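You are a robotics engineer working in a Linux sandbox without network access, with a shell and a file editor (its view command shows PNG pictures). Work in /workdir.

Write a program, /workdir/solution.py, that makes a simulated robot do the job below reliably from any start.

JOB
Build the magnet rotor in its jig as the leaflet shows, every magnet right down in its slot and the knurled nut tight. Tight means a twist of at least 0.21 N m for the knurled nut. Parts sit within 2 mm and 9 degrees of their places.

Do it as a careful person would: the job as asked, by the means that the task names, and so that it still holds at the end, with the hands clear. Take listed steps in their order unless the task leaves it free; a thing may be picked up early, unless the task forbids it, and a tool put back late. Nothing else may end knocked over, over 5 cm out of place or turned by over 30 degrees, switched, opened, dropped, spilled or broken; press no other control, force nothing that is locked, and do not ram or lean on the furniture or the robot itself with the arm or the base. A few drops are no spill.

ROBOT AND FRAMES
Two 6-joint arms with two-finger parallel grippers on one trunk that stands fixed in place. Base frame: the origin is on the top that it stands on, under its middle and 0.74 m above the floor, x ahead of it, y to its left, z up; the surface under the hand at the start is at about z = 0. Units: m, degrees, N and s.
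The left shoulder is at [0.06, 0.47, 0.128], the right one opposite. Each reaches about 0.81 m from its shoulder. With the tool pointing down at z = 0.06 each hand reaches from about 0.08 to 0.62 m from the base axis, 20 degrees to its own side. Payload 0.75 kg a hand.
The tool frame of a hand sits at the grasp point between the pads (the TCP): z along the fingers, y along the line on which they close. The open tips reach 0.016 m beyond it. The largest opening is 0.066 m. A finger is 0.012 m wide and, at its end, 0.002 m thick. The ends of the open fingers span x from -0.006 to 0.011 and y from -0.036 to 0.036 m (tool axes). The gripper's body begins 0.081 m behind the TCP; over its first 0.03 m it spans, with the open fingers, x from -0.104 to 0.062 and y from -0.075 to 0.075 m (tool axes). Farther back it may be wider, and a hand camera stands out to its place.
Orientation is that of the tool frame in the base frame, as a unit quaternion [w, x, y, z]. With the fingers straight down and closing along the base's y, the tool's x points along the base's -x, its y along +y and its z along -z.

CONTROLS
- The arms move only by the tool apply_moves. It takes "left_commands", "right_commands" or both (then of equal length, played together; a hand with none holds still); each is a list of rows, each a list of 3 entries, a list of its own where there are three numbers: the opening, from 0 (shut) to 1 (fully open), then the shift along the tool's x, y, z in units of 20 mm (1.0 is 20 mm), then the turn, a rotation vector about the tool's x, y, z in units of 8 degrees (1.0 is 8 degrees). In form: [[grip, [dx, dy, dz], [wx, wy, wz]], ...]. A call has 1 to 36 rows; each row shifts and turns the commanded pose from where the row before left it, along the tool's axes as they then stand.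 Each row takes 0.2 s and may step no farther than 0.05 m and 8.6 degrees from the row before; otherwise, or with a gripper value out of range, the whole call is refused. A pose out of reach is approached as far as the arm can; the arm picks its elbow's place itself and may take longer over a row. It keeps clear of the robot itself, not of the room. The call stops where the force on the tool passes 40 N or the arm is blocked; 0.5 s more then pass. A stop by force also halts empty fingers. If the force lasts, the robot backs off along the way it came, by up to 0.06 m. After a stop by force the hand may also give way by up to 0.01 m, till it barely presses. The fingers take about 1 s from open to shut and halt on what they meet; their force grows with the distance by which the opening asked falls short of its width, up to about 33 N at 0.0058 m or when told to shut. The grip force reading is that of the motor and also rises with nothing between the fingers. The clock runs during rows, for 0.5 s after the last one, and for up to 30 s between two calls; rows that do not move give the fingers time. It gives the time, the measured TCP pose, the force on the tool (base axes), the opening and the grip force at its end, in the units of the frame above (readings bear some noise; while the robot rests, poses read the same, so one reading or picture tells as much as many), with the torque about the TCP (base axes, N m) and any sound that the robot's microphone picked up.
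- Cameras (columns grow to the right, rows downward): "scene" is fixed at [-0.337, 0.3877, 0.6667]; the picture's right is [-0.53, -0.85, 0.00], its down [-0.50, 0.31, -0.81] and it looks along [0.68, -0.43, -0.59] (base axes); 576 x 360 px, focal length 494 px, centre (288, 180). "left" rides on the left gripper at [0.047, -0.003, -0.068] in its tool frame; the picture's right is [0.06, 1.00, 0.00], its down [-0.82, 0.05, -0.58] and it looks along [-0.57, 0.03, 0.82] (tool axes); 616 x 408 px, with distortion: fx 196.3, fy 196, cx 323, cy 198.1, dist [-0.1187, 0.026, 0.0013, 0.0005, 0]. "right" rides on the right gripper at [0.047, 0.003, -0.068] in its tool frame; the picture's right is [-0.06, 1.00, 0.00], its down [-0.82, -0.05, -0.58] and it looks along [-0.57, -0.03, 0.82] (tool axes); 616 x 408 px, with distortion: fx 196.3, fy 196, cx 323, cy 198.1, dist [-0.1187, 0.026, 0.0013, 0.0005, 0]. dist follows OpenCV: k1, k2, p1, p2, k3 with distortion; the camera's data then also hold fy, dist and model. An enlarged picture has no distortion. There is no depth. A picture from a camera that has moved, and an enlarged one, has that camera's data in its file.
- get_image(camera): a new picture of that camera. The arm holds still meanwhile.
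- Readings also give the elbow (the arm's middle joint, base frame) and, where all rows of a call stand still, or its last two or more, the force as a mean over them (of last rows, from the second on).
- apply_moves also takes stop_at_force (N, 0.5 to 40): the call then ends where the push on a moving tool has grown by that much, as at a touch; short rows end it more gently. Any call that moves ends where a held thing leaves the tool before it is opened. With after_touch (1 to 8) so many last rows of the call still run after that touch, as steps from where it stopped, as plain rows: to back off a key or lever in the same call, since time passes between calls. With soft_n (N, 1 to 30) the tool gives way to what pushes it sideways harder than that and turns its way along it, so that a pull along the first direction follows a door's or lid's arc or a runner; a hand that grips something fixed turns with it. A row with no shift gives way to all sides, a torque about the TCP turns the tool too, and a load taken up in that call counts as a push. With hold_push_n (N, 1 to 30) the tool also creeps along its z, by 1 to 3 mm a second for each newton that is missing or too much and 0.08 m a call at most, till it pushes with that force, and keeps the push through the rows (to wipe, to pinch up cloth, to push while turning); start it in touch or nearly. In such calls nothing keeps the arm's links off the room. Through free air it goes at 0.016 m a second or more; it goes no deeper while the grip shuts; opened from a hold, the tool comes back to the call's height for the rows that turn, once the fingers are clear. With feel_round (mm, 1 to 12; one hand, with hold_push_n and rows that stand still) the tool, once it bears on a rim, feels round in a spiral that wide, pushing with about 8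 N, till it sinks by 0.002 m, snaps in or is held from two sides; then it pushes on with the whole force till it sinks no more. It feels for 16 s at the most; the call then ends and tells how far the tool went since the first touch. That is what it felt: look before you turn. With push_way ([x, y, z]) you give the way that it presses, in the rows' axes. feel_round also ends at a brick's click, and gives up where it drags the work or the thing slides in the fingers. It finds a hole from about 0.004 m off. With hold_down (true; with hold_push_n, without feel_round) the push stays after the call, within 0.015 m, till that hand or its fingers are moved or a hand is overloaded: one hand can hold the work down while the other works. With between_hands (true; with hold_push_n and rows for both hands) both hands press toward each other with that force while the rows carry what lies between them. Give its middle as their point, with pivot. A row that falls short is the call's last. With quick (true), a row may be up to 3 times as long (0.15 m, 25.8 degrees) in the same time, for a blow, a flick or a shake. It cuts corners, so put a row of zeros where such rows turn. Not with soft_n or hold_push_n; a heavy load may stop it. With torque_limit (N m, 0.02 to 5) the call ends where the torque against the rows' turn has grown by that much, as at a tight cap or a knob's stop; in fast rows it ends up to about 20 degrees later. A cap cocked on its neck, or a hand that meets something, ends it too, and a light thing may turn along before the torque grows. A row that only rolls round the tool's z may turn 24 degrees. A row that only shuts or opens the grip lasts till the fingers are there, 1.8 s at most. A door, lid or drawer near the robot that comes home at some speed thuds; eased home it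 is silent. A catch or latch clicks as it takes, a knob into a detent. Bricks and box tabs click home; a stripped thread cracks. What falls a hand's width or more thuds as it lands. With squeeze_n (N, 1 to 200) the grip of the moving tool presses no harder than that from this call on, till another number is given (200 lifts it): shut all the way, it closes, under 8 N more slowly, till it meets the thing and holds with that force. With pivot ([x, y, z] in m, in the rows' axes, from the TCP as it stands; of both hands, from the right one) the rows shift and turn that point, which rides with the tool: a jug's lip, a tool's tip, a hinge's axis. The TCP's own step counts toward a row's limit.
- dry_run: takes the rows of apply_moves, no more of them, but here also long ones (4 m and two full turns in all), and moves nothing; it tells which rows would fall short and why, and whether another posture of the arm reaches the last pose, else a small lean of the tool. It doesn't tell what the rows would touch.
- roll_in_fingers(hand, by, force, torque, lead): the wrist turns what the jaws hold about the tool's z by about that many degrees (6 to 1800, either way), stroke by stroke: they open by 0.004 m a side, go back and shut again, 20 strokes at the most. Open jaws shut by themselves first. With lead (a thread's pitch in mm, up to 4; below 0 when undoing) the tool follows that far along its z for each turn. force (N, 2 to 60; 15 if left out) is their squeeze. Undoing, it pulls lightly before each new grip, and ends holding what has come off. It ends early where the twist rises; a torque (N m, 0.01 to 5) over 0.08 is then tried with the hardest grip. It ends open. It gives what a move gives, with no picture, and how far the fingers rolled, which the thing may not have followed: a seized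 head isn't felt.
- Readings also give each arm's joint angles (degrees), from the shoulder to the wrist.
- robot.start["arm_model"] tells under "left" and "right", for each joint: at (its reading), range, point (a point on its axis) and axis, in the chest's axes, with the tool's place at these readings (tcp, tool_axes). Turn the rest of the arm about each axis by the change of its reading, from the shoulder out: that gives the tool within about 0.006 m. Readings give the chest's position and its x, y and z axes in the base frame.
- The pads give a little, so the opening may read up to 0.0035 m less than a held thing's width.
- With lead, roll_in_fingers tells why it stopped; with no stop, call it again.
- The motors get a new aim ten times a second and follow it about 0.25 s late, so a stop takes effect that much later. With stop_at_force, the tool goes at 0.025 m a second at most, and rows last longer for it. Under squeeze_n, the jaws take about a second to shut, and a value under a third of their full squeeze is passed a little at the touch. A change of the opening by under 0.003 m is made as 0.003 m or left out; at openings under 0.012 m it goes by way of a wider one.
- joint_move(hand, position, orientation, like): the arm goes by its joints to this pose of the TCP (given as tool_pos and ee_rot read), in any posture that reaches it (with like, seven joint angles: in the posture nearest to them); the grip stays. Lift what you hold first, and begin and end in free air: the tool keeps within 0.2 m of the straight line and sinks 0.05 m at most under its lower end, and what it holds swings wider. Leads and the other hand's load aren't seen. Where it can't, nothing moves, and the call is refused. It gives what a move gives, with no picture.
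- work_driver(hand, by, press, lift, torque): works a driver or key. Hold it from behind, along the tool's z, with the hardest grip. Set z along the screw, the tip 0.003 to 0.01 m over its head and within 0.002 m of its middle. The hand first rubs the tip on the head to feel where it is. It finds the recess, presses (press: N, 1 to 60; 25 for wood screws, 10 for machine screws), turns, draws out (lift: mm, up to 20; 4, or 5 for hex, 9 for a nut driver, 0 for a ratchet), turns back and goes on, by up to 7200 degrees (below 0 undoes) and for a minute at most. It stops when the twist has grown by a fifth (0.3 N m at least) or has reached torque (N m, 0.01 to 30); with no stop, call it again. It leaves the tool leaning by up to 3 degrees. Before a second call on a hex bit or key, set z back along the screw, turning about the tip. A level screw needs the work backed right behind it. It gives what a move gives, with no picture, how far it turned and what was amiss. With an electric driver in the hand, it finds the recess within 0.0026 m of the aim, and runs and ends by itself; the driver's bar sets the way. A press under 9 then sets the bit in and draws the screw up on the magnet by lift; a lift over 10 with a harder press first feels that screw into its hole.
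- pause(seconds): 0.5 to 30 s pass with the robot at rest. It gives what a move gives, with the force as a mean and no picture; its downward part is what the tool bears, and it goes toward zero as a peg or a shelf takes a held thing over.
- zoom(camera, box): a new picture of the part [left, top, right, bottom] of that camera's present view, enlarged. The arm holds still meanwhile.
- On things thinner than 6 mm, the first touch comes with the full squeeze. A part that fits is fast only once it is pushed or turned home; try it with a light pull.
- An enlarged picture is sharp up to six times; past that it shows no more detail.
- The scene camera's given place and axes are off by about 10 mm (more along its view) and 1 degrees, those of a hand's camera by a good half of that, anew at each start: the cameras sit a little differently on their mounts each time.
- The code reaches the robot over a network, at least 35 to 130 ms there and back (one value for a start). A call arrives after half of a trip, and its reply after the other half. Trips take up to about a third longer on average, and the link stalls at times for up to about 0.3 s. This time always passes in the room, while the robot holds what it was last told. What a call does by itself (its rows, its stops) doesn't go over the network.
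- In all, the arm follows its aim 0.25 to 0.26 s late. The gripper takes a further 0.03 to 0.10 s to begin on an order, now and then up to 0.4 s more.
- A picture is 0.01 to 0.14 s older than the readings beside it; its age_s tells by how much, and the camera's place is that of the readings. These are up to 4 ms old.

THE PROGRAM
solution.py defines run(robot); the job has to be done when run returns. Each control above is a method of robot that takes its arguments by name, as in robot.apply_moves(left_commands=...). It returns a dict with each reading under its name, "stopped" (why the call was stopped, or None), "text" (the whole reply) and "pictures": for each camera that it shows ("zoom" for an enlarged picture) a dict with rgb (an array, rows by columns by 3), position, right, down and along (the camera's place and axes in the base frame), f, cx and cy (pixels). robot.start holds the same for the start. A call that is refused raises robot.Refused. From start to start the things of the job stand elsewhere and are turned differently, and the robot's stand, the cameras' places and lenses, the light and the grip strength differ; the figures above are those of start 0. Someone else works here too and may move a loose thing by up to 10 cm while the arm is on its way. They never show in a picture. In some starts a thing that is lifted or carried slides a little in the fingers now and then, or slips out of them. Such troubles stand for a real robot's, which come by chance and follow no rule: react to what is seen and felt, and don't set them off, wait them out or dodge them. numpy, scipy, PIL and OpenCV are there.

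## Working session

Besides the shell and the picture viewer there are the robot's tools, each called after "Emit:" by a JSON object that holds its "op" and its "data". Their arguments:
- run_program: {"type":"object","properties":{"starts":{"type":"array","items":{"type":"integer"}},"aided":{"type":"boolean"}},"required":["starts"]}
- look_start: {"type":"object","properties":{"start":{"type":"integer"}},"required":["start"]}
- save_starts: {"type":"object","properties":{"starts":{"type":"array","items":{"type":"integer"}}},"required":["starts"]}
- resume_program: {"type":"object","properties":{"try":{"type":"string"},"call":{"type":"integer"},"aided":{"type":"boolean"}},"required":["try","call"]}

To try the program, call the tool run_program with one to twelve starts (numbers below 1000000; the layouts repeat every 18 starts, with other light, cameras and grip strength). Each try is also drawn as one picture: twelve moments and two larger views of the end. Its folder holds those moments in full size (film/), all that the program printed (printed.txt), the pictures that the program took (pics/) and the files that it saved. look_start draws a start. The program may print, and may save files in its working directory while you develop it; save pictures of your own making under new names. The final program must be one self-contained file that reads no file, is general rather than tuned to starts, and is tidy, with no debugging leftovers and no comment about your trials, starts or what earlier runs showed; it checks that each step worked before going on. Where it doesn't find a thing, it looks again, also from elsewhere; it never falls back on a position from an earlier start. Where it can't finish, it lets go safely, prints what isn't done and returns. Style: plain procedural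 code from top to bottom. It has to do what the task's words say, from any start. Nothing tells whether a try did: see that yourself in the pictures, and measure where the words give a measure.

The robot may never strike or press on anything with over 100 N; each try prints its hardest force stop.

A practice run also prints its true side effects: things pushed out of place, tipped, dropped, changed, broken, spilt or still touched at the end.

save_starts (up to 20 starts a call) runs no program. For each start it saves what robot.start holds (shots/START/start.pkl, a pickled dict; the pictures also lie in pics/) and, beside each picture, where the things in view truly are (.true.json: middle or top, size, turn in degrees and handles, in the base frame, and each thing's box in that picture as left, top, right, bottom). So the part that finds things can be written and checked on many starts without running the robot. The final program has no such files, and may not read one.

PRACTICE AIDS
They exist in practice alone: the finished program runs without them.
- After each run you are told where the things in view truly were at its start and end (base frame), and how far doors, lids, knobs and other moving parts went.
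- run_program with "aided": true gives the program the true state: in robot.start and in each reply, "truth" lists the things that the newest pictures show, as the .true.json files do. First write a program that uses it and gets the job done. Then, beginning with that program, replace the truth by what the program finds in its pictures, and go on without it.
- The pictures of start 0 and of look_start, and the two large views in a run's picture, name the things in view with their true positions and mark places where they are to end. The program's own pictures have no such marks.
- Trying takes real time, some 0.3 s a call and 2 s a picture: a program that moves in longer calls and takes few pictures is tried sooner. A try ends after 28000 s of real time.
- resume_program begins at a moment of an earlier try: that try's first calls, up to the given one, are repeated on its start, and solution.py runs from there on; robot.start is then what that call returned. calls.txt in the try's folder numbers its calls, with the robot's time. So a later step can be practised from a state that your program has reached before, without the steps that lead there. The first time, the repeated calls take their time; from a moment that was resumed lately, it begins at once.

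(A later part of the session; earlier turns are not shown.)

```bash
cd /workdir/dev; cat s/f_calib.py s/g_find.py
```

```text
# ---------------------------------------------------------------- calibration

HAND = np.vstack([corners_of((-108, 72), (-75, 75), [-96]), corners_of((-134, 72), (-75, 75), (-126, -180))])
MAST = np.array([(x - 0.25 * max(z - 70, 0), 0, z) for x in range(-300, 1, 50) for z in range(0, 500, 25)])


def finger_points(opening, depths, slant=0.46):
    """Points on the fingers so far behind their tips, in the frame of these; the outer faces have the full slant."""
    return np.array([(x, side * (opening / 2 + 2 + slant * depth), -depth)
                     for depth in depths for x in (-5 - 0.37 * depth, 0, 5 + 0.22 * depth) for side in (-1, 1)])


def hand_points(opening):
    """Points on the ends of the fingers (24 of them) and on the hand's body."""
    return np.vstack([finger_points(opening, (0, 8, 16, 28)), HAND, HAND * [1, 0, 1], HAND * [1, 0.5, 1]])


def leaning(towards, by):
    """The turn that leans the hand by so many degrees, its back going towards a heading."""
    return rz(towards) @ ry(by) @ rz(-towards)


def forwardmost(T):
    """How far ahead the foot of a backward leaning board must be to clear the hand."""
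    corners = apply(T, HAND)
    return (corners[:, 0] - 0.45 * corners[:, 2]).max()


def gap(T, points):
    """How far some points keep from the body of a hand whose fingertips are at T."""
    points = apply(inv(T), points)
    return norm(points - np.clip(points, [-134, -75, -220], [72, 75, -70]), axis=1).min()


def off_body(arm, T):
    """How far the hand keeps from the arm's own foot and from the mast and what lies behind it."""
    foot = apply(inv(T), [*apply(arm["chest"], arm["points"][0])[:2], 15])
    return min(gap(T, MAST), norm(foot - np.clip(foot, [-17, -50, -240], [13, 50, -30])) - 105)


def facing(arm, point, turn, distance):
    """The pose with this turn from which the camera sees a point clear of the fingers."""
    return at(*point) @ turn @ at(*-(arm["mount"][:3, 3] + distance * unit([-0.2, 0, 1])))


def lookouts(arm, point, distances, leans, lowest):
    """The poses within reach, with their joint readings, from which the camera sees a point."""
    found = []
    for lean in leans:
        for towards in range(0, 360, 60 if lean else 360):
            for yaw in range(0, 360, 45):
                for distance in distances:
                    T = facing(arm, point, leaning(towards, lean) @ rz(yaw) @ DOWN, distance)
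                    T = at(z=max(0, lowest - T[2, 3])) @ T
                    eye = apply(T, arm["mount"][:3, 3])
                    if (forwardmost(T) < STATE["jig"][0, 3] + 40 and off_body(arm, T) > 70
                            and not hidden((point + 35 * unit(eye - point))[None], eye, STATE["built"])[0]):
                        found.append((T, joints_for(arm, T)))
    return [(T, q) for T, q in found if q is not None]


def find_jig(arm):
    """The jig's pose, looked for from several places; None if it isn't seen."""
    for x, y in ((240, 75), (200, 0), (200, 170), (300, 120)):
        if not swing(arm, facing(arm, [x, y, 0], rz(-90) @ DOWN, 290), still=2):
            continue
        view = look(arm, [x, y, 0], 130)
        T, _ = snap(view, JIG, [at(x, y) @ rz(yaw) for yaw in range(0, 180, 5)], 130, level=True)
        view = look_at(arm, JIG, measure_jig(view, T, 25)[0], 15)
        T, share = max((measure_jig(view, T @ rz(yaw), 30) for yaw in (0, 180)), key=lambda found: found[1])
        DEBUG(view, JIG, T, share)
        if share > 0.55:
            return at(*T[:2, 3]) @ rz(heading(T))
    return None


def measure_jig(view, T, reach):
    poses = [near @ rz(yaw) for near in at_depths(view, T, np.arange(-0.12, 0.12, 0.025)) for yaw in (-6, -3, 0, 3, 6)]
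    return fit([view], JIG, snap(view, JIG, poses, reach)[0], [20] * 6, reaches=(12, 10, 8, 5, 3, 2, 2))


def measure_fingers(arm, views):
    """The fingertips' pose in the camera's frame; the lightest of several pictures sets them off best."""
    view = dict(views[0], camera=np.eye(4), covers=[], image=np.max([v["image"] for v in views], axis=0))
    shape, expected = finger_shape(arm["width"]), inv(arm["read_mount"]) @ at(*TIP)
    poses = [T @ rz(yaw) for T in at_depths(view, expected, np.arange(-0.15, 0.15, 0.008)) for yaw in (-1, 0, 1)]
    T, _ = snap(view, shape, poses, 18, shrink=2)
    return fit([view], shape, T, [1, 1, 1, 10, 10, 10], reaches=(8, 6, 4, 3, 2, 2))


def misfit(T, spread):
    return np.r_[np.degrees(rotvec(T)), T[:3, 3]] / spread


def adjust(arm, jig, sights, fingers=None):
    """Solve for the joint offsets, the camera's mount and the jig's pose in the arm's own frame; gives the mean miss."""
    marks = np.vstack([ring(21, 28, 6)[:, :3], corners_of((-55, 55), (-40, 40), [6.3])])

    def misses(x):
        offsets, mount, place = np.r_[0, x[:5]], arm["read_mount"] @ twist(x[5:11]), jig @ twist(x[11:])
        terms = []
        for q, seen in sights:
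            due, shown = apply(inv(forward(arm, q + offsets)[0] @ mount) @ place, marks), apply(seen, marks)
            terms.append((due - shown * due[:, 2:] / shown[:, 2:])[:, :2].ravel() / 0.4)
        if fingers is not None:
            terms.append(misfit(at(*-TIP) @ mount @ fingers, [0.5, 1.5, 0.05, 0.05, 0.05, 0.05]))
        return np.concatenate(terms + [np.degrees(x[:5]) / [0.5, 0.7, 3, 2, 3], np.degrees(x[5:8]), x[8:11] / 6,
                                       np.degrees(x[11:14]) / [0.2, 0.2, 10], x[14:] / [30, 30, 8]])
    x = least_squares(misses, np.zeros(17), method="lm", ftol=1e-4).x
    arm["offsets"], arm["mount"] = np.r_[0, x[:5]], at(*-TIP) @ arm["read_mount"] @ twist(x[5:11])
    arm["base"] = jig @ inv(jig @ twist(x[11:]))
    return 0.4 * np.sqrt(np.mean(misses(x)[:20 * len(sights)] ** 2))


def calibrate(arm, jig):
    """Look at the jig from many sides and correct the arm's readings by it."""
    sights, finger_views, visited = [], [], []
    weights = np.array([4, 3, 3, 1.5, 1.5, 0.6])
    for count in (1, 2, 8):
        options, chosen = lookouts(arm, middle_of(JIG, jig), (190, 260), (0, 20, 35), 125), []
        while len(chosen) < count:
            chosen.append(max(options, key=lambda option: min(
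                [norm((option[1] - q) * weights) for q in visited], default=-norm(option[1] - arm["q"]))))
            visited.append(chosen[-1][1])
        while chosen:
            T, q = chosen.pop(int(np.argmin([abs(q - arm["q"]).max() for _, q in chosen])))
            if not swing(arm, tip_pose(arm, q) if joints_for(arm, T) is None else T, still=2):
                continue
            view = look_at(arm, JIG, jig, 5 if sights else 25)
            seen, share = measure_jig(view, jig, 50)
            DEBUG(view, JIG, seen, share)
            if share > 0.55:
                sights.append((view["q"], inv(view["camera"]) @ seen))
                adjust(arm, jig, sights)
            if len(chosen) % 3 == 0:
                finger_views.append(zoom(arm, [200, 100, 450, 266]))
    fingers, share = measure_fingers(arm, finger_views)
    DEBUG(dict(finger_views[0], camera=np.eye(4), covers=[]), finger_shape(arm["width"]), fingers, share)
    miss = adjust(arm, jig, sights, fingers if share > 0.5 else None)
    say("calibrated", len(sights), "%.2f %.2f" % (share, miss))
    return len(sights) > 5 and share > 0.5 and miss < 0.7


def anchor(jig):
    """Shift the common frame so that both shoulders stand where the robot tells; gives the jig's pose in it."""
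    told = np.array([apply(arm["chest"], arm["points"][0]) for arm in ARMS.values()])
    found = np.array([apply(arm["base"], point) for arm, point in zip(ARMS.values(), told)])
    turn = turn_onto((found[0] - found[1]) * [1, 1, 0], (told[0] - told[1]) * [1, 1, 0])
    shift = at(*(told.mean(0) - apply(turn, found.mean(0)))[:2]) @ turn
    for arm in ARMS.values():
        arm["base"] = shift @ arm["base"]
    return shift @ jig


# ---------------------------------------------------------------- finding the parts

CARRY = 135
FLOOR = corners_of(range(-150, 600, 3), range(-500, 700, 3), [0])
PARK = {"left": at(170, 390, 200) @ rz(-90) @ DOWN, "right": at(170, -390, 200) @ rz(90) @ DOWN}


def rise(arm, height=CARRY):
    """Lift the hand straight up, drawing it in where it would run out of reach."""
    here = tip_pose(arm)
    inward = unit((apply(arm["chest"], arm["points"][0]) - here[:3, 3]) * [1, 1, 0])
    if here[2, 3] < height - 5:
        any(move(arm, at(*inward * by) @ at(z=height - here[2, 3]) @ here, still=0) for by in (0, 15, 40))
    if arm["halted"] and tip_pose(arm)[2, 3] > CARRY - 30:
        joint_move(arm, arm["command"])


def travel(arm, T):
    """Go to T over all that stands on the table."""
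    rise(arm)
    if not swing(arm, at(z=max(0, CARRY - T[2, 3])) @ T, still=1 + (T[2, 3] >= CARRY)):
        return False
    return T[2, 3] >= CARRY or move(arm, T, still=2)


def park(arm):
    if norm(tip_pose(arm)[:3, 3] - PARK[arm["hand"]][:3, 3]) > 40:
        travel(arm, PARK[arm["hand"]])


def other(arm):
    return ARMS["left" if arm["hand"] == "right" else "right"]


def make_way(arm, point):
    """Park the other arm unless it keeps well to its own side of a point."""
    aside = apply(tip_pose(other(arm)), hand_points(66))[:, 1] - point[1]
    if (aside * (1 if arm["hand"] == "right" else -1)).min() < 190:
        park(other(arm))


def visit(arm, point, distance, leans):
    """Go to the nearest lookout on a point, with the first of these leans that is in reach."""
    for lean in leans:
        options = lookouts(arm, point, [distance], [lean], CARRY)
        if options:
            return travel(arm, min(options, key=lambda option: abs(option[1] - arm["q"]).max()
                                   + max(0, abs(option[1][5]) - 2))[0])
    return False


def shown(view, colour, points):
    """The colour map's values at those points that are in sight, and which these are."""
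    seen = np.flatnonzero(in_sight(view, points))
    x, y = np.int32(pixels_of(view, points[seen]) / 3).T
    return colour_map(view, colour, 3)[y, x], seen


def mark_bare(views):
    """Note where these pictures show the bare table and where they show something else."""
    bare = np.zeros(len(FLOOR), bool)
    for view in views:
        values, seen = shown(view, "table", FLOOR)
        bare[seen] |= values > 0
        STATE["bare"][seen] = bare[seen]


def survey():
    """Picture the whole work area from above with both hand cameras, from other places each time."""
    views, aside = [], (0, -40, 40)[STATE["surveys"] % 3]
    for hand, rows in (("right", (-260, -100)), ("left", (60, 220, 380, 520))):
        arm = ARMS[hand]
        park(other(arm))
        rise(arm)
        set_grip(arm, 66)
        for i, y in enumerate(rows):
            for x in (90, 250, 410)[::(-1) ** i]:
                point = [x + aside / 2, y + aside, 0]
                if norm((point - apply(arm["chest"], arm["points"][0]))[:2]) > 120:
                    if visit(arm, point, 320, (0, 15, 30, 45)):
                        views.append(look(arm, point, 130))
                        DEBUG(views[-1], None, None, tag="survey")
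    STATE.update(views=views, surveys=STATE["surveys"] + 1, taken=[])
    mark_bare(views)


def free_room(without=None, radius=0):
    """A function of points: how far each is from the nearest place where the table isn't bare."""
    bare = STATE["bare"] if without is None else STATE["bare"] | (norm((FLOOR - without)[:, :2], axis=1) < radius)
    bare = cv2.medianBlur(np.uint8(bare).reshape(250, 400), 3)
    room = 3 * cv2.distanceTransform(bare, cv2.DIST_L2, 3)
    return lambda points: room[tuple(np.clip(np.int32((points - FLOOR[0])[:, :2] / 3 + 0.5), 0, [249, 399]).T)]


def views_round(place, radius, distance=220, slope=42, count=2):
    """Pictures of a place from several sides."""
    arm, views = ARMS["left" if place[1] > -20 else "right"], []
    park(other(arm))
    options = lookouts(arm, place, [distance], (15, 30, 45), CARRY)

    def cost(option):
        sight = apply(option[0], arm["mount"][:3, 3]) - place
        alike = sum(max(0, 1.5 * slope - angle_between(sight, view["camera"][:3, 3] - place)) for view in views)
        return abs(angle_between(sight, [0, 0, 1]) - slope) + alike + 6 * abs(option[1] - arm["q"]).max()
    while options and len(views) < count:
        if travel(arm, options.pop(int(np.argmin([cost(option) for option in options])))[0]):
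            views.append(look(arm, place, radius))
    return views


def tilt_of(T):
    return angle_between(T[:3, 2], [0, 0, 1])


def leans(T):
    return 5 < tilt_of(T) < 175


def bottom_of(shape, T):
    return apply(T, shape["corners"])[:, 2].min()


def about_middle(shape, T, turn):
    return at(*middle_of(shape, T)) @ turn @ at(*-middle_of(shape, T)) @ T


def rest_poses(shape, fallen, step):
    """The ways in which a part may lie, with its middle over the origin."""
    poses, period = [], max(shape["period"], 1)
    for tilt in shape["tilts"] + shape["fallen"] * fallen:
        for yaw in range(0, 360 if tilt % 180 else period, step):
            for spin in range(0, period, max(45, 2 * step)) if tilt and "width" in shape else [0]:
                T = rz(yaw) @ rx(tilt) @ rz(spin) @ at(z=-shape["height"] / 2)
                poses.append(at(z=shape["raised"] * (not fallen) - bottom_of(shape, T)) @ T)
    return poses


def best_rest(views, shape, place, fallen, reach, step, shrink):
    """The pose round a place that the pictures agree on best, and its score."""
    across = np.arange(-reach, reach + 1, 1.5)
    shifts = corners_of(across, across, np.arange(-3, 22 if fallen else 4, 1.5))
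    found = [search(views, shape, [at(*place[:2]) @ rest], shifts, shrink, 1) for rest in rest_poses(shape, fallen, step)]
    return sorted(found, key=lambda one: 0.02 * leans(one[0]) - one[1])


def candidates(views, shape, fallen):
    """Where some pictures show things like this part, the likeliest first."""
    poses, spacing, hits = rest_poses(shape, fallen, 2 * shape["step"]), 3 * shape["reach"], []
    grid = corners_of(range(-40, 600, spacing), range(-420, 680, spacing), [middle_of(shape, poses[0])[2]])
    for view in views:
        busy = cv2.dilate(cv2.blur(colour_map(view, shape["colour"], 3), (3, 3)), np.ones((spacing // 2,) * 2)) > 0.2
        near = grid[in_sight(view, grid)]
        for place, (x, y) in zip(near, np.int32(pixels_of(view, near) / 3)):
            if busy[y, x]:
                hits.append(snap(view, shape, [at(*place[:2]) @ rest for rest in poses], 0.55 * spacing, True))
    places, found = [], []
    for T, _ in sorted(hits, key=lambda hit: -hit[1]):
        place = middle_of(shape, T)
        seeing = [view for view in views if in_sight(view, apply(T, shape["corners"])).mean() > 0.7]
        if seeing and is_loose(shape, T) and len(places) < 20 and all(norm((place - p)[:2]) > 12 for p in places):
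            places.append(place)
            T, score = best_rest(seeing, shape, place, fallen, shape["reach"], shape["step"], 3)[0]
            found.append((T, score * len(seeing) / (len(seeing) + 0.2)))
    found = sorted((one for one in found if is_loose(shape, one[0])), key=lambda one: -one[1])
    say("candidates", shape["name"], *["%.2f(%d,%d,%d t%d)" % (s, *middle_of(shape, T), tilt_of(T)) for T, s in found[:5]])
    return found


def is_loose(shape, T):
    """Whether a pose lies within the work area and clear of the mast and of what is built."""
    place = middle_of(shape, T)
    floor = STATE["bare"][norm((FLOOR - place)[:, :2], axis=1) < 75]
    return (place[0] > -30 and norm(place[:2]) > 62 and floor.sum() > 100
            and not hidden(place[None], place + [0, 0, 0.1], STATE["built"])[0]
            and all(norm(place - middle_of(WIDE, slot)) > 9 for slot in STATE["waiting"]))


def identify(views, shape, place, fallen, reach):
    """Fit a part round a place to close pictures; gives its pose, its score and the share of edges that match."""
    found, nudges = [], corners_of(*[np.arange(-3, 3.1, 1.0)] * 3)
    for T, score in best_rest(views, shape, place, fallen, reach, 2 * shape["step"] // 3, 5)[:3]:
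        for size in (10, 5):
            poses = [T] + [T @ rz(spin) for spin in range(0, shape["period"] * (shape["colour"] == "grey"), 2 * size)]
            if leans(T):
                poses += [about_middle(shape, T, twist(np.r_[np.radians(turn), 0, 0, 0]))
                          for turn in corners_of(*[(-size, 0, size)] * 3)]
            else:
                poses += [T @ rz(spin) for spin in (-size, -size / 2, size / 2, size) if shape["period"]]
            T, score = search(views, shape, poses, nudges, 3, 1)
        found.append((score - 0.02 * leans(T), T))
    score, T = max(found, key=lambda one: one[0])
    views = [dict(view, camera=T @ inv(snap(view, shape, [T], 2, shrink=2)[0]) @ view["camera"]) for view in views]
    if shape is SHAFT and not leans(T):
        T = max((T @ rz(spin) for spin in range(0, 180, 5)),
                key=lambda P: sum(snap(view, SHOULDER, [P], 1.5, shrink=1)[1] for view in views))
    tilt = 6 if leans(T) else 0.03
    T, share = fit(views, shape, T, [tilt, tilt, 6, 1, 1, 1], frame=at(*middle_of(shape, T)), reaches=(5, 3, 2, 2))
    for view in views:
        DEBUG(view, shape, T, share)
    return T, score, share


def measure(view, shape, T, reach):
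    """Fit a part that rests near T to one picture; gives its pose and the share of its edges that match."""
    spins = (-6, -3, 0, 3, 6) if shape["period"] and not leans(T) else [0]
    spread = [0.03, 0.03, 1 if leans(T) else 10, 20, 20, 0.05 if shape is SHAFT or "width" in shape else 2]
    if "width" in shape and not leans(T) and T[2, 3] > 2:
        view = dict(view, covers=view["covers"] + moved(T, [solid(drum(150, -20, 10.8))]))
        shape = dict(shape, body=[shape["corners"].clip([-99, -99, 11])])
    T = snap(view, shape, [T @ rz(spin) for spin in spins], reach, True)[0]
    T, share = fit([view], shape, T, spread, frame=at(*middle_of(shape, T)))
    DEBUG(view, shape, T, share)
    return T, share


def confirm(shape, place, fallen):
    """Look closely at a likely place; gives the pose of what is most like the part and its score over a sure one."""
    for _ in range(2):
        views = views_round(place, shape["radius"] + shape["reach"] + 5)
        if not views:
            return None, 0
        T, score, share = identify(views, shape, place, fallen, shape["reach"] + 3)
        say("confirm", shape["name"], middle_of(shape, T), "tilt %.0f score %.2f share %.2f" % (tilt_of(T), score, share))
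        if norm((middle_of(shape, T) - place)[:2]) < 14 or score < 0.7 * shape["sure"]:
            break
        place = middle_of(shape, T)
    if "width" in shape and identify(views, WIDE if shape is NARROW else NARROW, middle_of(shape, T), fallen, 6)[1] > score:
        return None, 0
    for level in (0, shape["raised"]):
        T = at(z=(level - bottom_of(shape, T)) * (abs(level - bottom_of(shape, T)) < 3.5)) @ T
    return T, score / shape["sure"] * is_loose(shape, T)


def locate(shape, near=None):
    """Find a loose part: where it was last seen and round there, else in the survey, else in new surveys."""
    best = None, 0.8
    for attempt in range(0 if near is not None else 1, 5):
        fallen = near is not None or attempt > 2
        if attempt == 0:
            places = [middle_of(shape, near)]
        else:
            if attempt > 1:
                survey()
            views = STATE["views"] if attempt > 1 or near is None else views_round(near[:3, 3], 150, 300, 22, 3)
            mark_bare(views[:0] if views is STATE["views"] else views)
            places = [middle_of(shape, T) for T, score in candidates(views, shape, fallen) if score > 0.4 * shape["sure"]]
            places = [place for place in places if views is not STATE["views"]
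                      or all(norm((place - taken)[:2]) > 20 for taken in STATE["taken"])][:attempt + 1]
        for place in places:
            T, sureness = confirm(shape, place, fallen)
            if sureness > 1:
                return T
            best = max(best, (T, sureness), key=lambda one: one[1])
    if best[0] is None:
        raise Unfinished("the " + shape["name"] + " wasn't found")
    return best[0]
```

```bash
cd /workdir/dev; cat s/h_handle.py
```

```text
# ---------------------------------------------------------------- planning grips

def opening_for(width):
    return min(66, max(34, width + 14))


def off_rotor(P, opening):
    """How far the hand keeps from what stands on the jig, on its way in to P and straight up from there."""
    hand = np.vstack([finger_points(opening, range(0, 96, 12), slant) for slant in (0.1, 0.46)]
                     + [corners_of((30, 60), (-20, 20), [-73]), corners_of(range(-108, 73, 20), range(-75, 76, 25), [-96])])
    points = np.vstack([apply(T, hand) for T in (P, P @ at(z=-22), P @ at(z=-45), at(z=20) @ P, at(z=45) @ P)])
    out, height = norm((points - STATE["jig"][:3, 3])[:, :2], axis=1), points[:, 2]
    tiers = [(29, 74), (14, 92)] if len(STATE["built"]) > 2 else [(21, 28)]
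    return min(np.maximum(out - radius, height - top).min() for radius, top in tiers)


def strain(arm, P, opening, room):
    """How awkward it is to work with the fingertips at P, having come from above; inf where it can't be done."""
    points = apply(P, hand_points(opening))
    if points[24:, 2].min() < 5 or off_body(arm, P) < 30:
        return np.inf
    cost = (angle_between(P[:3, 2], [0, 0, -1]) / 30) ** 2 + max(0, 70 - off_body(arm, P)) / 5
    cost += max(0, forwardmost(P) - max(P[0, 3] + 20, STATE["jig"][0, 3] + 70)) / 5
    cost += 2 * (np.clip(1 - room(points) / 8, 0, 1) * np.clip(1 - points[:, 2] / 45, 0, 1))[:24].sum()
    cost += 12 * (np.clip(1 - room(points) / 15, 0, 1) * np.clip((45 - points[:, 2]) / 15, 0, 1))[24:].sum()
    if 30 < norm((P - STATE["jig"])[:2, 3]) < 190:
        cost += max(0, 10 - off_rotor(P, opening)) ** 2 / 2
    for lift in (0, max(25, CARRY - P[2, 3])):
        q = joints_for(arm, at(z=lift) @ P)
        if q is None:
            return np.inf
        cost += max(0, 50 - np.degrees(q[2])) / 10 + 5 * max(0, abs(q[5]) - 2.6) + 3 * max(0, q[4] - 2)
    return cost


def grips_on(shape, T):
    """The grips that a part offers where it lies: its pose, the fingertips' pose in its frame, the width, a cost."""
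    found, floor = [], min(3, bottom_of(shape, T))
    for T in [T] + [T @ at(z=shape["height"]) @ rx(180)] * (shape["two_ended"] and tilt_of(T) > 60):
        for yaw, width, cost in shape["grips"]:
            for tilt in range(-180, 180, 5):
                P = T @ at(z=shape["grip_height"]) @ rz(yaw) @ ry(tilt) @ DOWN @ at(z=3)
                lift = max(0, floor + 1 - apply(P, corners_of((-5, 5), (-width / 2, width / 2), [0]))[:, 2].min())
                if P[2, 2] < -0.5 and abs(P[2, 1]) < 0.5 and lift < 4.5:
                    found.append((T, inv(T) @ at(z=lift) @ P, width, cost + 40 * P[2, 1] ** 2))
    return found


def plan(shape, T, hands, goals_for):
    """The easiest way to take a part and bring it to one of the goals that goals_for lists for a grip."""
    room, starts, ends, best = free_room(middle_of(shape, T), shape["corners"][:, 0].max() + 8), [], {}, (np.inf,)
    for rank, arm in enumerate(ARMS[hand] for hand in hands):
        for T, G, width, cost in grips_on(shape, T):
            goals = [(goal, extra) for goal, extra in goals_for(G) if (goal @ G)[2, 2] < -0.5]
            if goals:
                cost += 2 * rank + 4 * sum(turn_size(T @ G, P) < 25 for P in STATE["failed grips"])
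                starts.append((cost + strain(arm, T @ G, opening_for(width), room), arm, T, G, width, goals))
    for cost, arm, T, G, width, goals in sorted(starts, key=lambda start: start[0]):
        for goal, extra in goals:
            if cost + extra < best[0]:
                key = arm["hand"], *np.round(goal @ G, 2).flat
                if key not in ends:
                    ends[key] = strain(arm, goal @ G, width + 10, room)
                best = min(best, (cost + extra + ends[key], arm, T, G, width, goal), key=lambda option: option[0])
    return best


def turning_place(hand):
    """A bare spot, turned so that the hand can lean far to both sides there."""
    room, spots = free_room(), corners_of(range(60, 400, 30), range(-80, 520, 30), [0])
    best = np.inf, None
    for spot in spots[np.argsort(-room(spots))[:40]]:
        for yaw in range(0, 360, 30):
            cost = max(0, 70 - room(spot[None])[0]) / 5
            for lean in (-50, 40, 0):
                if cost < best[0]:
                    cost += strain(ARMS[hand], at(*spot) @ rz(yaw) @ at(z=10) @ ry(lean) @ DOWN, 44, room)
            best = min(best, (cost, at(*spot) @ rz(yaw)), key=lambda option: option[0])
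    if best[1] is None:
        raise Unfinished("there is no room to turn a part over")
    say("turning place", best[0], six(best[1]))
    return best[1]


def rests_at(shape, place, G):
    """How a part in the grip G can be set down at a turning place; upright is best."""
    spin = np.degrees(np.arctan2(-G[0, 1], G[1, 1]))
    rests = [(ry(tilt) @ rz(-spin) @ at(z=-shape["height"] / 2), abs(tilt) / 3)
             for tilt in ((0,) if shape is PLATE else (0, 90, -90, 180) if shape is NUT else (0, 90, -90))]
    return [(place @ at(z=-bottom_of(shape, T)) @ T, cost) for T, cost in rests]


# ---------------------------------------------------------------- taking and setting down

def take(arm, shape, T, G, width):
    """Take a part from where it lies; gives its pose in the fingertips' frame."""
    STATE["last seen"] = T
    make_way(arm, T[:3, 3])
    rise(arm)
    set_grip(arm, opening_for(width))
    back, far = -(T @ G)[:3, 2], 75 if shape is SHAFT else 45
    if not travel(arm, at(*far * back) @ T @ G):
        STATE["failed grips"].append(T @ G)
        raise Mishap("the hand didn't get to the " + shape["name"])
    for reach, stages in ((12 if "width" in shape else 22, [far - 22]), (3, [15, 6, 0])):
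        seen, share = measure(look_at(arm, shape, T, reach + 3), shape, T, reach)
        if share < 0.4:
            raise Mishap("the " + shape["name"] + " isn't where it was")
        T = STATE["last seen"] = seen
        free = approach(arm, T @ G, stages, back)
        if not free:
            break
    if free and norm((tip_pose(arm) - T @ G)[:3, 3]) > 2.5:
        free = approach(arm, T @ G, [15, 6, 0], back)
    miss = (inv(T @ G) @ tip_pose(arm))[:3, 3]
    if not free or norm(miss) > 4:
        STATE["failed grips"].append(T @ G)
        move(arm, at(*far * back) @ T @ G, step=8)
        raise Mishap("the fingers didn't get round the " + shape["name"])
    set_grip(arm, 0)
    send(arm, [arm["command"]] * 2)
    say("shut", miss, "w %.1f" % arm["width"])
    if not max(width / 2, width - 4.6) < arm["width"] < width + shape["leeway"]:
        STATE["failed grips"].append(T @ G)
        raise Mishap("the fingers missed the " + shape["name"])
    H = at(-miss[0], 0, -miss[2]) @ inv(G)
    arm["held"], arm["load"], arm["part"] = width, 0.5 * (shape is CORE), (shape, H)
    STATE["taken"].append(middle_of(shape, T))
    STATE["bare"] |= norm((FLOOR - middle_of(shape, T))[:, :2], axis=1) < shape["radius"] * (middle_of(shape, T)[2] < 17)
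    move(arm, at(z=25) @ tip_pose(arm), step=5, still=0)
    return H


def in_hand(arm, shape, H, views):
    """Measure how a part sits in the fingers, where it may have slid or swivelled."""
    tip = tip_pose(arm)
    sight = unit((middle_of(shape, H) - arm["mount"][:3, 3]) * [1, 0, 1])
    ways = np.array([sight, np.cross(sight, [0, 1, 0]), [0, 1, 0]])
    found = []
    for depth, swivel, across, doubt in ((2, 3, 3, 0), (10, 12, 8, 0.05 / len(views))):
        poses = [tip @ at(*by * sight) @ ry(angle) @ H
                 for by in range(-depth, depth + 1, 2) for angle in range(-swivel, swivel + 1, 3)]
        shifts = corners_of([-0.7, 0, 0.7], np.arange(-across, across, 0.3), [-0.4, 0, 0.4]) @ ways @ tip[:3, :3].T
        T, score = search(views, shape, poses, shifts)
        found.append((score - doubt, T))
    trace("%.2f/%.2f" % (found[0][0], found[1][0]))
    T = max(found, key=lambda one: one[0])[1]
    T, share = fit(views, shape, T, shape["play"] + [3, 0.5, 3], frame=tip, reaches=(7, 5, 3, 2, 2))
    for view in views:
        DEBUG(view, shape, T, share, "_held")
    say("in hand", shape["name"], "%.2f" % share, six(inv(tip) @ T @ inv(H)))
    return inv(tip) @ T if share > 0.35 else H


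def let_go(arm, by, back=25):
    """Open by so much and draw the fingers away along their own direction."""
    width, arm["held"], arm["load"] = arm["held"] or arm["width"], 0, 0
    set_grip(arm, width + by)
    move(arm, tip_pose(arm) @ at(z=-back), step=5, still=0)


def lower(arm, T, heights):
    """Go down over T through these heights; False as soon as something holds the hand up."""
    for height in heights:
        move(arm, at(z=height) @ T, step=3)
        trace("%.0f:%.1f,%.1f,%.1f" % (height, *(tip_pose(arm) - at(z=height) @ T)[:3, 3]))
        if tip_pose(arm)[2, 3] - T[2, 3] - max(height, 0) > 4:
            return False
    return True


def set_down(arm, shape, H, goal):
    """Stand a held part on the table."""
    make_way(arm, goal[:3, 3])
    if not travel(arm, at(z=35) @ goal @ inv(H)):
        raise Mishap("the hand didn't get to the bare spot")
    H = in_hand(arm, shape, H, [look_at(arm, shape, tip_pose(arm) @ H, 9)])
    approach(arm, goal @ inv(H), (18, 7))
    lower(arm, goal @ inv(H), (2, -1.5, -4))
    STATE["last seen"] = goal
    let_go(arm, 14, 55 if shape is SHAFT else 30)


def goals_in_grip(shape, G, goals):
    """The goals on the jig with a cost for a grip that the camera sees end on; none if the grip doesn't serve."""
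    if G[2, 2] > -0.6 or shape is SHAFT and abs(G[1, 1]) < 0.99:
        return []
    return [(goal, max(0, np.degrees(np.arctan2(G[2, 0], -G[2, 2])) - shape["most_tilt"]) / 3) for goal in goals]


def fetch(shape, T, hands, goals):
    """Take a part so that it can go to one of the goals, setting it down and turning it first if need be."""
    for _ in range(5):
        cost, *choice = plan(shape, T, hands, lambda G: goals_in_grip(shape, G, goals))
        direct = cost < 40 and (shape["two_ended"] or tilt_of(T) < 60)
        if not direct:
            place = turning_place(hands[0])
            cost, *choice = plan(shape, T, ARMS, lambda G: rests_at(shape, place, G))
        if not choice:
            raise Unfinished("the " + shape["name"] + " lies out of reach")
        arm, T, G, width, goal = choice
        say("plan", shape["name"], arm["hand"], direct, "cost %.1f w %.1f" % (cost, width), six(T @ G @ DOWN), six(goal @ G @ DOWN))
        H = take(arm, shape, T, G, width)
        if direct:
            return arm, H, goal
        set_down(arm, shape, H, goal)
        T = locate(shape, goal)
    raise Unfinished("the " + shape["name"] + " couldn't be turned upright")
```

```bash
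cd /workdir/dev; cat s/i_steps.py
```

```text
# ---------------------------------------------------------------- stacking the parts on the jig

TRIALS = (0, 0, 1.5, -1.5, 0, 3, -3, 0)


def hover(arm, T, height):
    """Bring the fingertips so high over T."""
    if arm["halted"] or norm((tip_pose(arm) - at(z=height) @ T)[:3, 3]) > 12:
        if not travel(arm, at(z=height) @ T):
            raise Mishap("the hand didn't get to the jig")


def watch_post(arm, P):
    """A pose from which a hand's camera sees the jig from the side, clear of the other hand on its way down to P."""
    point, side, posts = apply(STATE["jig"], [0, 0, 105]), 1 if arm["hand"] == "left" else -1, []
    for distance, lean in ((300, 65), (320, 55), (360, 60)):
        for towards in side * np.arange(140, 59, -10):
            T = facing(arm, point, leaning(towards, lean) @ rz(towards) @ DOWN, distance)
            clear = min(min(gap(T, apply(over, hand_points(34))), gap(over, apply(T, hand_points(66))))
                        for over in (P, at(z=45) @ P, at(z=90) @ P))
            if clear > 12 and off_body(arm, T) > 50 and joints_for(arm, T) is not None:
                there = norm((tip_pose(arm) - T)[:3, 3]) < 10
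                posts.append((min(clear, 25) + abs(towards) / 2 + 20 * there, T))
    if not posts:
        raise Mishap("the " + arm["hand"] + " hand can't get a view of the jig")
    return max(posts, key=lambda post: post[0])[1]


def hover_watched(arm, T, height):
    """Hover over T with the other hand looking on."""
    post = watch_post(other(arm), T)
    if norm((tip_pose(other(arm)) - post)[:3, 3]) > 10:
        say("post", six(post))
        make_way(arm, T[:3, 3])
        hover(arm, T, height)
        travel(other(arm), post)
    hover(arm, T, height)


def socket_in(view, socket):
    """The pose of the jig or of the core as one picture shows it."""
    view = dict(view, covers=view["covers"] + moved(STATE["jig"] @ at(z=8), SHAFT["solids"]))
    T = snap(view, socket, [STATE[socket["name"]] @ rz(yaw) for yaw in range(-6, 7, 2)], 8)[0]
    T, share = fit([view], socket, T, [0.3, 0.3, 5, 2, 2, 2], reaches=(7, 5, 3, 2, 2))
    DEBUG(view, socket, T, share)
    trace("socket %.2f %.1f,%.1f,%.1f,%.1f" % (share, *six(inv(STATE[socket["name"]]) @ T)[2:]))
    if share < 0.35:
        raise Mishap("the " + socket["name"] + " isn't to be seen")
    return T


def sight(arm, shape, H, socket):
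    """Measure a held part and what it goes into with both hand cameras; gives the grip and the pose of the latter."""
    own, top = look_at(arm, shape, tip_pose(arm) @ H, 9), apply(STATE[socket["name"]], [0, 0, 68])
    across = with_fingers(look(other(arm), top, 66), arm)
    T = socket_in(look_at(arm, socket, STATE[socket["name"]], 2), socket)
    across["camera"] = T @ inv(socket_in(across, socket)) @ across["camera"]
    return in_hand(arm, shape, H, [own, across]), T


def feel_round(arm):
    """Press the held part lightly on the rim that holds it up and let the robot feel round for the hole."""
    send(arm, [arm["command"]] * 10, hold_push_n=6, feel_round=3, push_way=(-tip_pose(arm)[2, :3]).tolist())
    halt(arm)


def insert(arm, T, entry, end, enough, feels=3):
    """One try at lowering the fingertips from the height entry over T to end; backs off unless they get low enough."""
    for tolerance in (0.5, 0.6, 0.7, 0.8):
        approach(arm, T, (entry + 14, entry + 8, entry + 3))
        trace("aim %.1f,%.1f" % tuple((tip_pose(arm) - T)[:2, 3]))
        if norm((tip_pose(arm) - T)[:2, 3]) < tolerance:
            break
    lower(arm, T, np.r_[np.arange(entry - 2, end + 2, -5.5), end])
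    heights = [np.inf, tip_pose(arm)[2, 3] - T[2, 3]]
    for _ in range(feels):
        if enough < heights[-1] < heights[-2] - 3 and norm((tip_pose(arm) - T)[:2, 3]) < 4:
            feel_round(arm)
            heights.append(tip_pose(arm)[2, 3] - T[2, 3])
            say("felt", (tip_pose(arm) - T)[:3, 3])
    if heights[-1] <= enough and norm((tip_pose(arm) - T)[:2, 3]) < 3:
        say("peck ok")
        return True
    say("peck BLOCKED")
    move(arm, at(z=entry + 25) @ T, step=4, still=2)
    return False


def stack_on(arm, shape, H, goal, entry):
    """Put the held shaft into the jig, or another held part over the shaft."""
    make_way(arm, goal[:3, 3])
    for trial in TRIALS:
        if shape is SHAFT:
            hover_watched(arm, goal @ inv(H), entry + 20)
            H, jig = sight(arm, shape, H, JIG)
            done = insert(arm, jig @ inv(STATE["jig"]) @ goal @ inv(H) @ at(-trial / 2), entry, -1.5, 12, 0)
        else:
            hover(arm, goal @ inv(H), entry + 25)
            H = in_hand(arm, shape, H, [look_at(arm, shape, tip_pose(arm) @ H, 9)])
            done = insert(arm, goal @ rz(trial) @ inv(H), entry, -0.8, 2.8)
        if done:
            return let_go(arm, 16)
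    raise Mishap("the " + shape["name"] + " didn't go on")


def on_jig(shape, seat):
    """A part's pose if it is on the jig, at whatever height it hangs there."""
    views = views_round(middle_of(shape, seat) + [0, 0, 10], shape["radius"] + 22)
    if not views:
        raise Unfinished("no hand can get a view of the jig")
    for view in views:
        view["covers"] += STATE["built"]
    poses = [seat @ rz(yaw) for yaw in range(0, max(shape["period"], 1), 6)]
    T, score = search(views, shape, poses, corners_of((-1, 0, 1), (-1, 0, 1), np.arange(-1, 58, 0.5)), slack=1)
    trace("z %.1f" % (T - seat)[2, 3])
    T, share = fit(views, shape, T, [3, 3, 5, 2, 2, 1], reaches=(5, 3, 2, 2))
    for view in views:
        DEBUG(view, shape, T, share, "_onjig")
    say("on jig", shape["name"], "score %.2f share %.2f" % (score, share), six(inv(seat) @ T))
    return T if score > 0.6 * shape["sure"] else None


def clear_hands():
    """Set down whatever is held and lift both hands clear."""
    for arm in ARMS.values():
        if arm["held"]:
            shape, H = arm["part"]
            try:
                set_down(arm, shape, H, rests_at(shape, turning_place(arm["hand"]), inv(H))[0][0])
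            except Mishap as mishap:
                print("MISHAP", mishap)
        if not arm["held"]:
            set_grip(arm, arm["width"] + 12)
        rise(arm)


def stack(shape, height, entry):
    """Fetch a part and seat it at this height on the jig."""
    seat = STATE["jig"] @ at(z=height)
    goals = [seat @ rz(yaw) for yaw in range(0, 360, shape["period"] or 15)]
    T = locate(shape)
    for _ in range(6):
        try:
            arm, H, goal = fetch(shape, T, ["left", "right"], goals)
            stack_on(arm, shape, H, goal, entry)
        except Mishap as mishap:
            print("MISHAP", mishap)
            clear_hands()
        T = on_jig(shape, seat)
        if T is not None and T[2, 3] - height < 1.5 + 2 * (shape is not PLATE):
            return STATE["built"].extend(moved(seat, shape["solids"]))
        if T is None:
            T = locate(shape, STATE["last seen"])
    raise Unfinished("the " + shape["name"] + " isn't in its place")


# ---------------------------------------------------------------- the magnets

def shades(view, points):
    """How light the points in sight are, in blue, which reflections of brass lack."""
    x, y = np.int32(np.round(pixels_of(view, points[in_sight(view, points)]))).T
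    return np.float32(view["rgb"][y, x, 2])


def slot_state(shape, slot):
    """Whether a slot is filled, and whether something dark stands out over the core's face round it."""
    inside, beside = [], []
    for arm in ARMS.values():
        view = look_at(arm, CORE, STATE["core"] @ at(z=15), 8)
        view["covers"] += moved(STATE["jig"] @ at(z=8), SHAFT["solids"])
        core = socket_in(view, CORE)
        face = np.median(shades(view, apply(core, ring(27, 30)[:, :3])))
        inside.extend(shades(view, apply(core @ slot, corners_of((-4, -2, 0, 2, 4), (-0.7, 0.7), [30]))) / face)
        around = shades(view, apply(core @ slot, rectangle(0, 0, shape["width"] + 3, 8, 30, 8)[:, :3])) / face
        beside.append((around < 0.6).sum())
    say("slot %.2f" % np.median(inside), *beside)
    return np.median(inside) > 0.28, min(beside) > 1 or max(beside) > 5


def put_magnet(arm, shape, H, slot):
    """Put the held magnet into a slot, given in the core's frame; True if it is then seen right down in it."""
    for trial in TRIALS:
        hover_watched(arm, STATE["core"] @ slot @ inv(H), 85)
        H, core = sight(arm, shape, H, CORE)
        T, beside_shaft = core @ slot @ rz(trial) @ inv(H), shape is WIDE and arm["held"] < 6
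        end = (81 if beside_shaft else 75) - T[2, 3]
        if insert(arm, T, 30, end, end + 2.8):
            break
    else:
        raise Mishap("the " + shape["name"] + " didn't go into its slot")
    let_go(arm, 4, 15)
    STATE["last seen"] = STATE["jig"]
    hover(arm, T, 85)
    filled, proud = slot_state(shape, slot)
    if proud:
        set_grip(arm, 0)
        top = pose(T[:3, :3], apply(core @ slot, [0, 0, 31.5]))
        approach(arm, top, (40, 30))
        lower(arm, top, np.arange(24, -2, -5))
        hover(arm, T, 85)
        filled, proud = slot_state(shape, slot)
    return filled and not proud


def fill_slot(shape, slot, in_tray):
    """Fetch a magnet from its place in the tray, or from wherever it has got to, and put it into a slot."""
    T, goals = in_tray, [STATE["core"] @ slot @ rz(yaw) for yaw in (0, 180)]
    for _ in range(6):
        try:
            arm, H, goal = fetch(shape, T, ["right", "left"], goals)
            if put_magnet(arm, shape, H, inv(STATE["core"]) @ goal):
                return
        except Mishap as mishap:
            print("MISHAP", mishap)
            clear_hands()
        shares = [measure(view, shape, in_tray, 5)[1] for view in views_round(middle_of(shape, in_tray), 30)]
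        T = in_tray if min(shares, default=0) > 0.5 else locate(shape, STATE["last seen"])
    raise Unfinished("a " + shape["name"] + " isn't in its slot")


def fill_slots(shape, radius):
    """Put four magnets into the slots at this radius."""
    if not STATE["waiting"]:
        tray, STATE["core"] = locate(TRAY), STATE["jig"] @ at(z=39.5)
        STATE["waiting"] = [tray @ T for _, T in TRAY_SLOTS]
    for yaw in (0, 90, 180, 270):
        fill_slot(shape, rz(yaw) @ at(radius) @ rz(90), STATE["waiting"].pop(0))
        checkpoint("m%d_%d" % (radius, yaw))


# ---------------------------------------------------------------- the nut

def grip_nut(arm, height, roll):
    """Grip the nut on the shaft from straight above, with the wrist at this roll."""
    tips = [STATE["jig"] @ at(z=height + 5.5) @ rz(yaw) @ DOWN @ at(1) for yaw in range(0, 360, 5)]
    options = [(T, joints_for(arm, T)) for T in tips]
    T = min((option for option in options if option[1] is not None), key=lambda option: abs(option[1][5] - roll))[0]
    if norm((tip_pose(arm) - T)[:3, 3]) > 15:
        travel(arm, at(z=25) @ T)
        approach(arm, T, (12, 5))
    else:
        swing(arm, at(z=2) @ T)
    approach(arm, T, [0])
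    set_grip(arm, 0)
    say("nut grip", (tip_pose(arm) - T)[:3, 3], "q5 %.0f w %.1f" % (np.degrees(arm["q"][5]), arm["width"]))
    if not 26 < arm["width"] < 32:
        raise Unfinished("the nut isn't on the shaft")


def turn_nut(arm, by, step, **options):
    """Turn the gripped nut clockwise about its axis, following the thread; False if it stopped early."""
    axis, count = arm["command"] @ at(2.5), int(np.ceil(by / step))
    angles = by * np.arange(1, count + 1) / count
    return send(arm, [at(z=-angle / 240) @ axis @ rz(angle) @ at(-2.5) for angle in angles], **options)


def bear_on_nut(arm):
    """Turn slowly on against the nut's resistance, in which the fingers slip; gives the twist that they bear."""
    twists = []
    while len(twists) < 6 and (not twists or arm["width"] > 27.7):
        turn_nut(arm, 12, 1.5)
        twists.append(STATE["reply"]["left_moment"][2])
    say("twists", twists, arm["width"])
    return np.median(twists)


def screw_nut():
    """Run the nut down in long strokes, then draw it tight in slow ones."""
    arm, height, twists = ARMS["left"], 83, []
    park(other(arm))
    set_grip(arm, 42)
    for _ in range(22):
        grip_nut(arm, height, 2.6)
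        first = arm["q"][5]
        free = not twists and turn_nut(arm, 230, 8, torque_limit=0.13) and STATE["reply"]["left_moment"][2] < 0.13
        height = max(73.5, height - np.degrees(first - arm["q"][5]) / 240)
        say("turned %.0f height %.1f" % (np.degrees(first - arm["q"][5]), height), free, STATE["reply"]["left_moment"])
        if not free:
            twists.append(bear_on_nut(arm))
            twists = twists if twists[-1] > 0.125 else []
        set_grip(arm, 42)
        if len(twists) == 5 or sum(twist > 0.27 for twist in twists) == 2:
            break
    rise(arm)
    T = on_jig(NUT, STATE["jig"] @ at(z=73.5))
    if len(twists) < 2 or T is None or T[2, 3] > 76:
        raise Unfinished("the nut isn't down and tight")


# ---------------------------------------------------------------- the job

def prepare():
    """Find the jig, calibrate both arms on it and survey the table."""
    for hand in ("right", "left"):
        joint_move(ARMS[hand], PARK[hand])
    STATE["jig"] = find_jig(ARMS["left"])
    if STATE["jig"] is None:
        raise Unfinished("the jig wasn't found")
    for arm in ARMS.values():
        if not any(calibrate(arm, STATE["jig"]) for _ in range(3)):
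            raise Unfinished("the " + arm["hand"] + " arm couldn't be calibrated")
        park(arm)
    STATE["jig"] = anchor(STATE["jig"])
    STATE["built"] += moved(STATE["jig"], JIG["solids"] + [solid(corners_of((-57, 57), (-42, 42), (-9, 8)))])
    survey()


STEPS = [("finding the jig", prepare, ()),
         ("the shaft", stack, (SHAFT, 8, 20)),
         ("the lower plate", stack, (PLATE, 35.5, 56.5)),
         ("the core", stack, (CORE, 39.5, 52.5)),
         ("the wide magnets", fill_slots, (WIDE, 14)),
         ("the narrow magnets", fill_slots, (NARROW, 22.5)),
         ("the upper plate", stack, (PLATE, 69.5, 22.5)),
         ("the nut", stack, (NUT, 83, 9)),
         ("tightening the nut", screw_nut, ())]
```

```bash
cd /workdir/dev; cat mk.sh; cat dbg.py; cat rep.py
```

```text
#!/bin/bash
cd /workdir/dev; cat s/*.py dbg.py $1 > /workdir/solution.py; python -m py_compile /workdir/solution.py
import pickle
def draw(view,shape,T,gamma=.7,col=(255,0,0),im=None):
    if im is None: im=np.ascontiguousarray((255*(view['rgb']/255)**gamma).astype(np.uint8))
    uv,_=project(view,T,seen_edges(view,shape,T))
    for u in uv:
        if abs(u).max()<3000: cv2.circle(im,(int(u[0]*16),int(u[1]*16)),14,col,-1,cv2.LINE_AA,4)
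    return im
np.set_printoptions(linewidth=200,suppress=True,formatter={'float':'{:6.2f}'.format})
def six(T): return np.r_[np.degrees(rotvec(T)),T[:3,3]]
import os,time,sys,builtins
_OUT=[]
def print(*a,**k):
    if 'robot' not in STATE or not hasattr(STATE['robot'],'n'):return builtins.print(*a,**k)
    with open('out.txt','a') as f:builtins.print(*a,file=f)
LOG=[]
def slimr(r):return {k:({c:{a:b for a,b in p.items() if a!='rgb'} for c,p in v.items()} if k=='pictures' else v) for k,v in r.items() if k not in('text','truth')}
class Proxy:
    def __init__(s,r,n=0): LOG.append((n,'start',{},slimr(r.start)));s.r=r;s.n=n;s.start=r.start;s.Refused=r.Refused;s.truth=r.start.get('truth')
    def __getattr__(s,k):
        f=getattr(s.r,k)
        def g(**kw):
            s.n+=1;r=f(**kw)
            if r.get('truth'):s.truth=r['truth']
            LOG.append((s.n,k,kw,slimr(r)))
            if r.get('stopped'):print('  [call %d %s stopped: %s]'%(s.n,k,r['stopped']))
            return r
        return g
_N=[0]
def DEBUG(view,shape,T,share=None,tag=''):
    if not hasattr(STATE.get('robot'),'n'):return
    os.makedirs('d',exist_ok=True);_N[0]+=1
    im=draw(view,shape,T) if shape else np.array(view['rgb'],order='C')
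    name='%03d_c%d_%s%s'%(_N[0],STATE['robot'].n,shape.get('name','fingers').replace(' ','') if shape else '',tag)
    cv2.putText(im,name+(' %.2f'%share if share is not None else ''),(4,16),0,.55,(255,255,0),1,cv2.LINE_AA)
    cv2.imwrite('d/'+name+'.jpg',im[...,::-1],[1,88])
def checkpoint(name):
    st={k:v for k,v in STATE.items() if k not in('robot','views')};st['slots']=[(s['name'],T) for s,T in TRAY_SLOTS];st['reply']={k:v for k,v in st['reply'].items() if k!='pictures'}
    if 'views' in STATE:
        f=os.path.abspath('views%d.pkl'%STATE['surveys']);st['viewfile']=STATE.get('viewfile') if STATE.get('viewfile','').endswith('views%d.pkl'%STATE['surveys']) else f
        if st['viewfile']==f and not os.path.exists(f):pickle.dump([{k:x for k,x in v.items() if k in('rgb','f','middle','camera','covers','fingers','q')} for v in STATE['views']],open(f,'wb'))
    pickle.dump((st,{h:{k:v for k,v in a.items() if k!='part'} for h,a in ARMS.items()},STATE['robot'].n),open('ck_%s.pkl'%name,'wb'));print('CHECKPOINT',name,'call',STATE['robot'].n,'t',STATE['reply']['time'])
def resume(robot,path):
    st,arms,n=pickle.load(open(path,'rb'));STATE.update(st);ARMS.update(arms);STATE['robot']=Proxy(robot,n)
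    if 'slots' in st:TRAY_SLOTS[:]=[({'wide magnet':WIDE,'narrow magnet':NARROW}[k],T) for k,T in st['slots']]
    if 'viewfile' in st:STATE['views']=[dict(v,image=cv2.GaussianBlur(16*np.sqrt(np.float32(v['rgb'])+4),(0,0),.8)) for v in pickle.load(open(st['viewfile'],'rb'))]
def truth(name):
    return [t for t in STATE['robot'].truth if name in t['name']]
_T=[]
def trace(x):_T.append(x)
def say(*a):
    if _T:print('    ',*_T);_T.clear()
    print('[%d %.0fs]'%(STATE['robot'].n,STATE['reply']['time']),*a)
import sys,glob,re
for d in sorted(glob.glob('/workdir/runs/%s_start*'%sys.argv[1]),key=lambda d:int(d.split('start')[-1])):
    L=open(d+'/out.txt').read().split('\n');o=[];
    for l in L:
        if '=====' in l:o.append('|'+l.split('===== ')[1].split(' cpu')[0].replace('the ','').replace(' ','')[:6])
        elif 'peck ok' in l:o.append('.')
        elif ' felt ' in l:o.append('f')
        elif 'peck BLOCKED' in l:o.append('x')
        elif 'MISHAP' in l:o.append('<%s>'%l.split('MISHAP ')[1])
        elif 'stopped:' in l and 'torque grew' not in l and 'it sank and' not in l:o.append('<STOP %s>'%l.split()[1])
        elif re.search('Error|Unfinished|Refused|Not done',l):o.append('!!'+l[-70:])
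        elif 'ALL DONE' in l:o.append(l)
        elif ' plan ' in l and 'False' in l:o.append('T')
    print(d.split('/')[-1],''.join(o))
```

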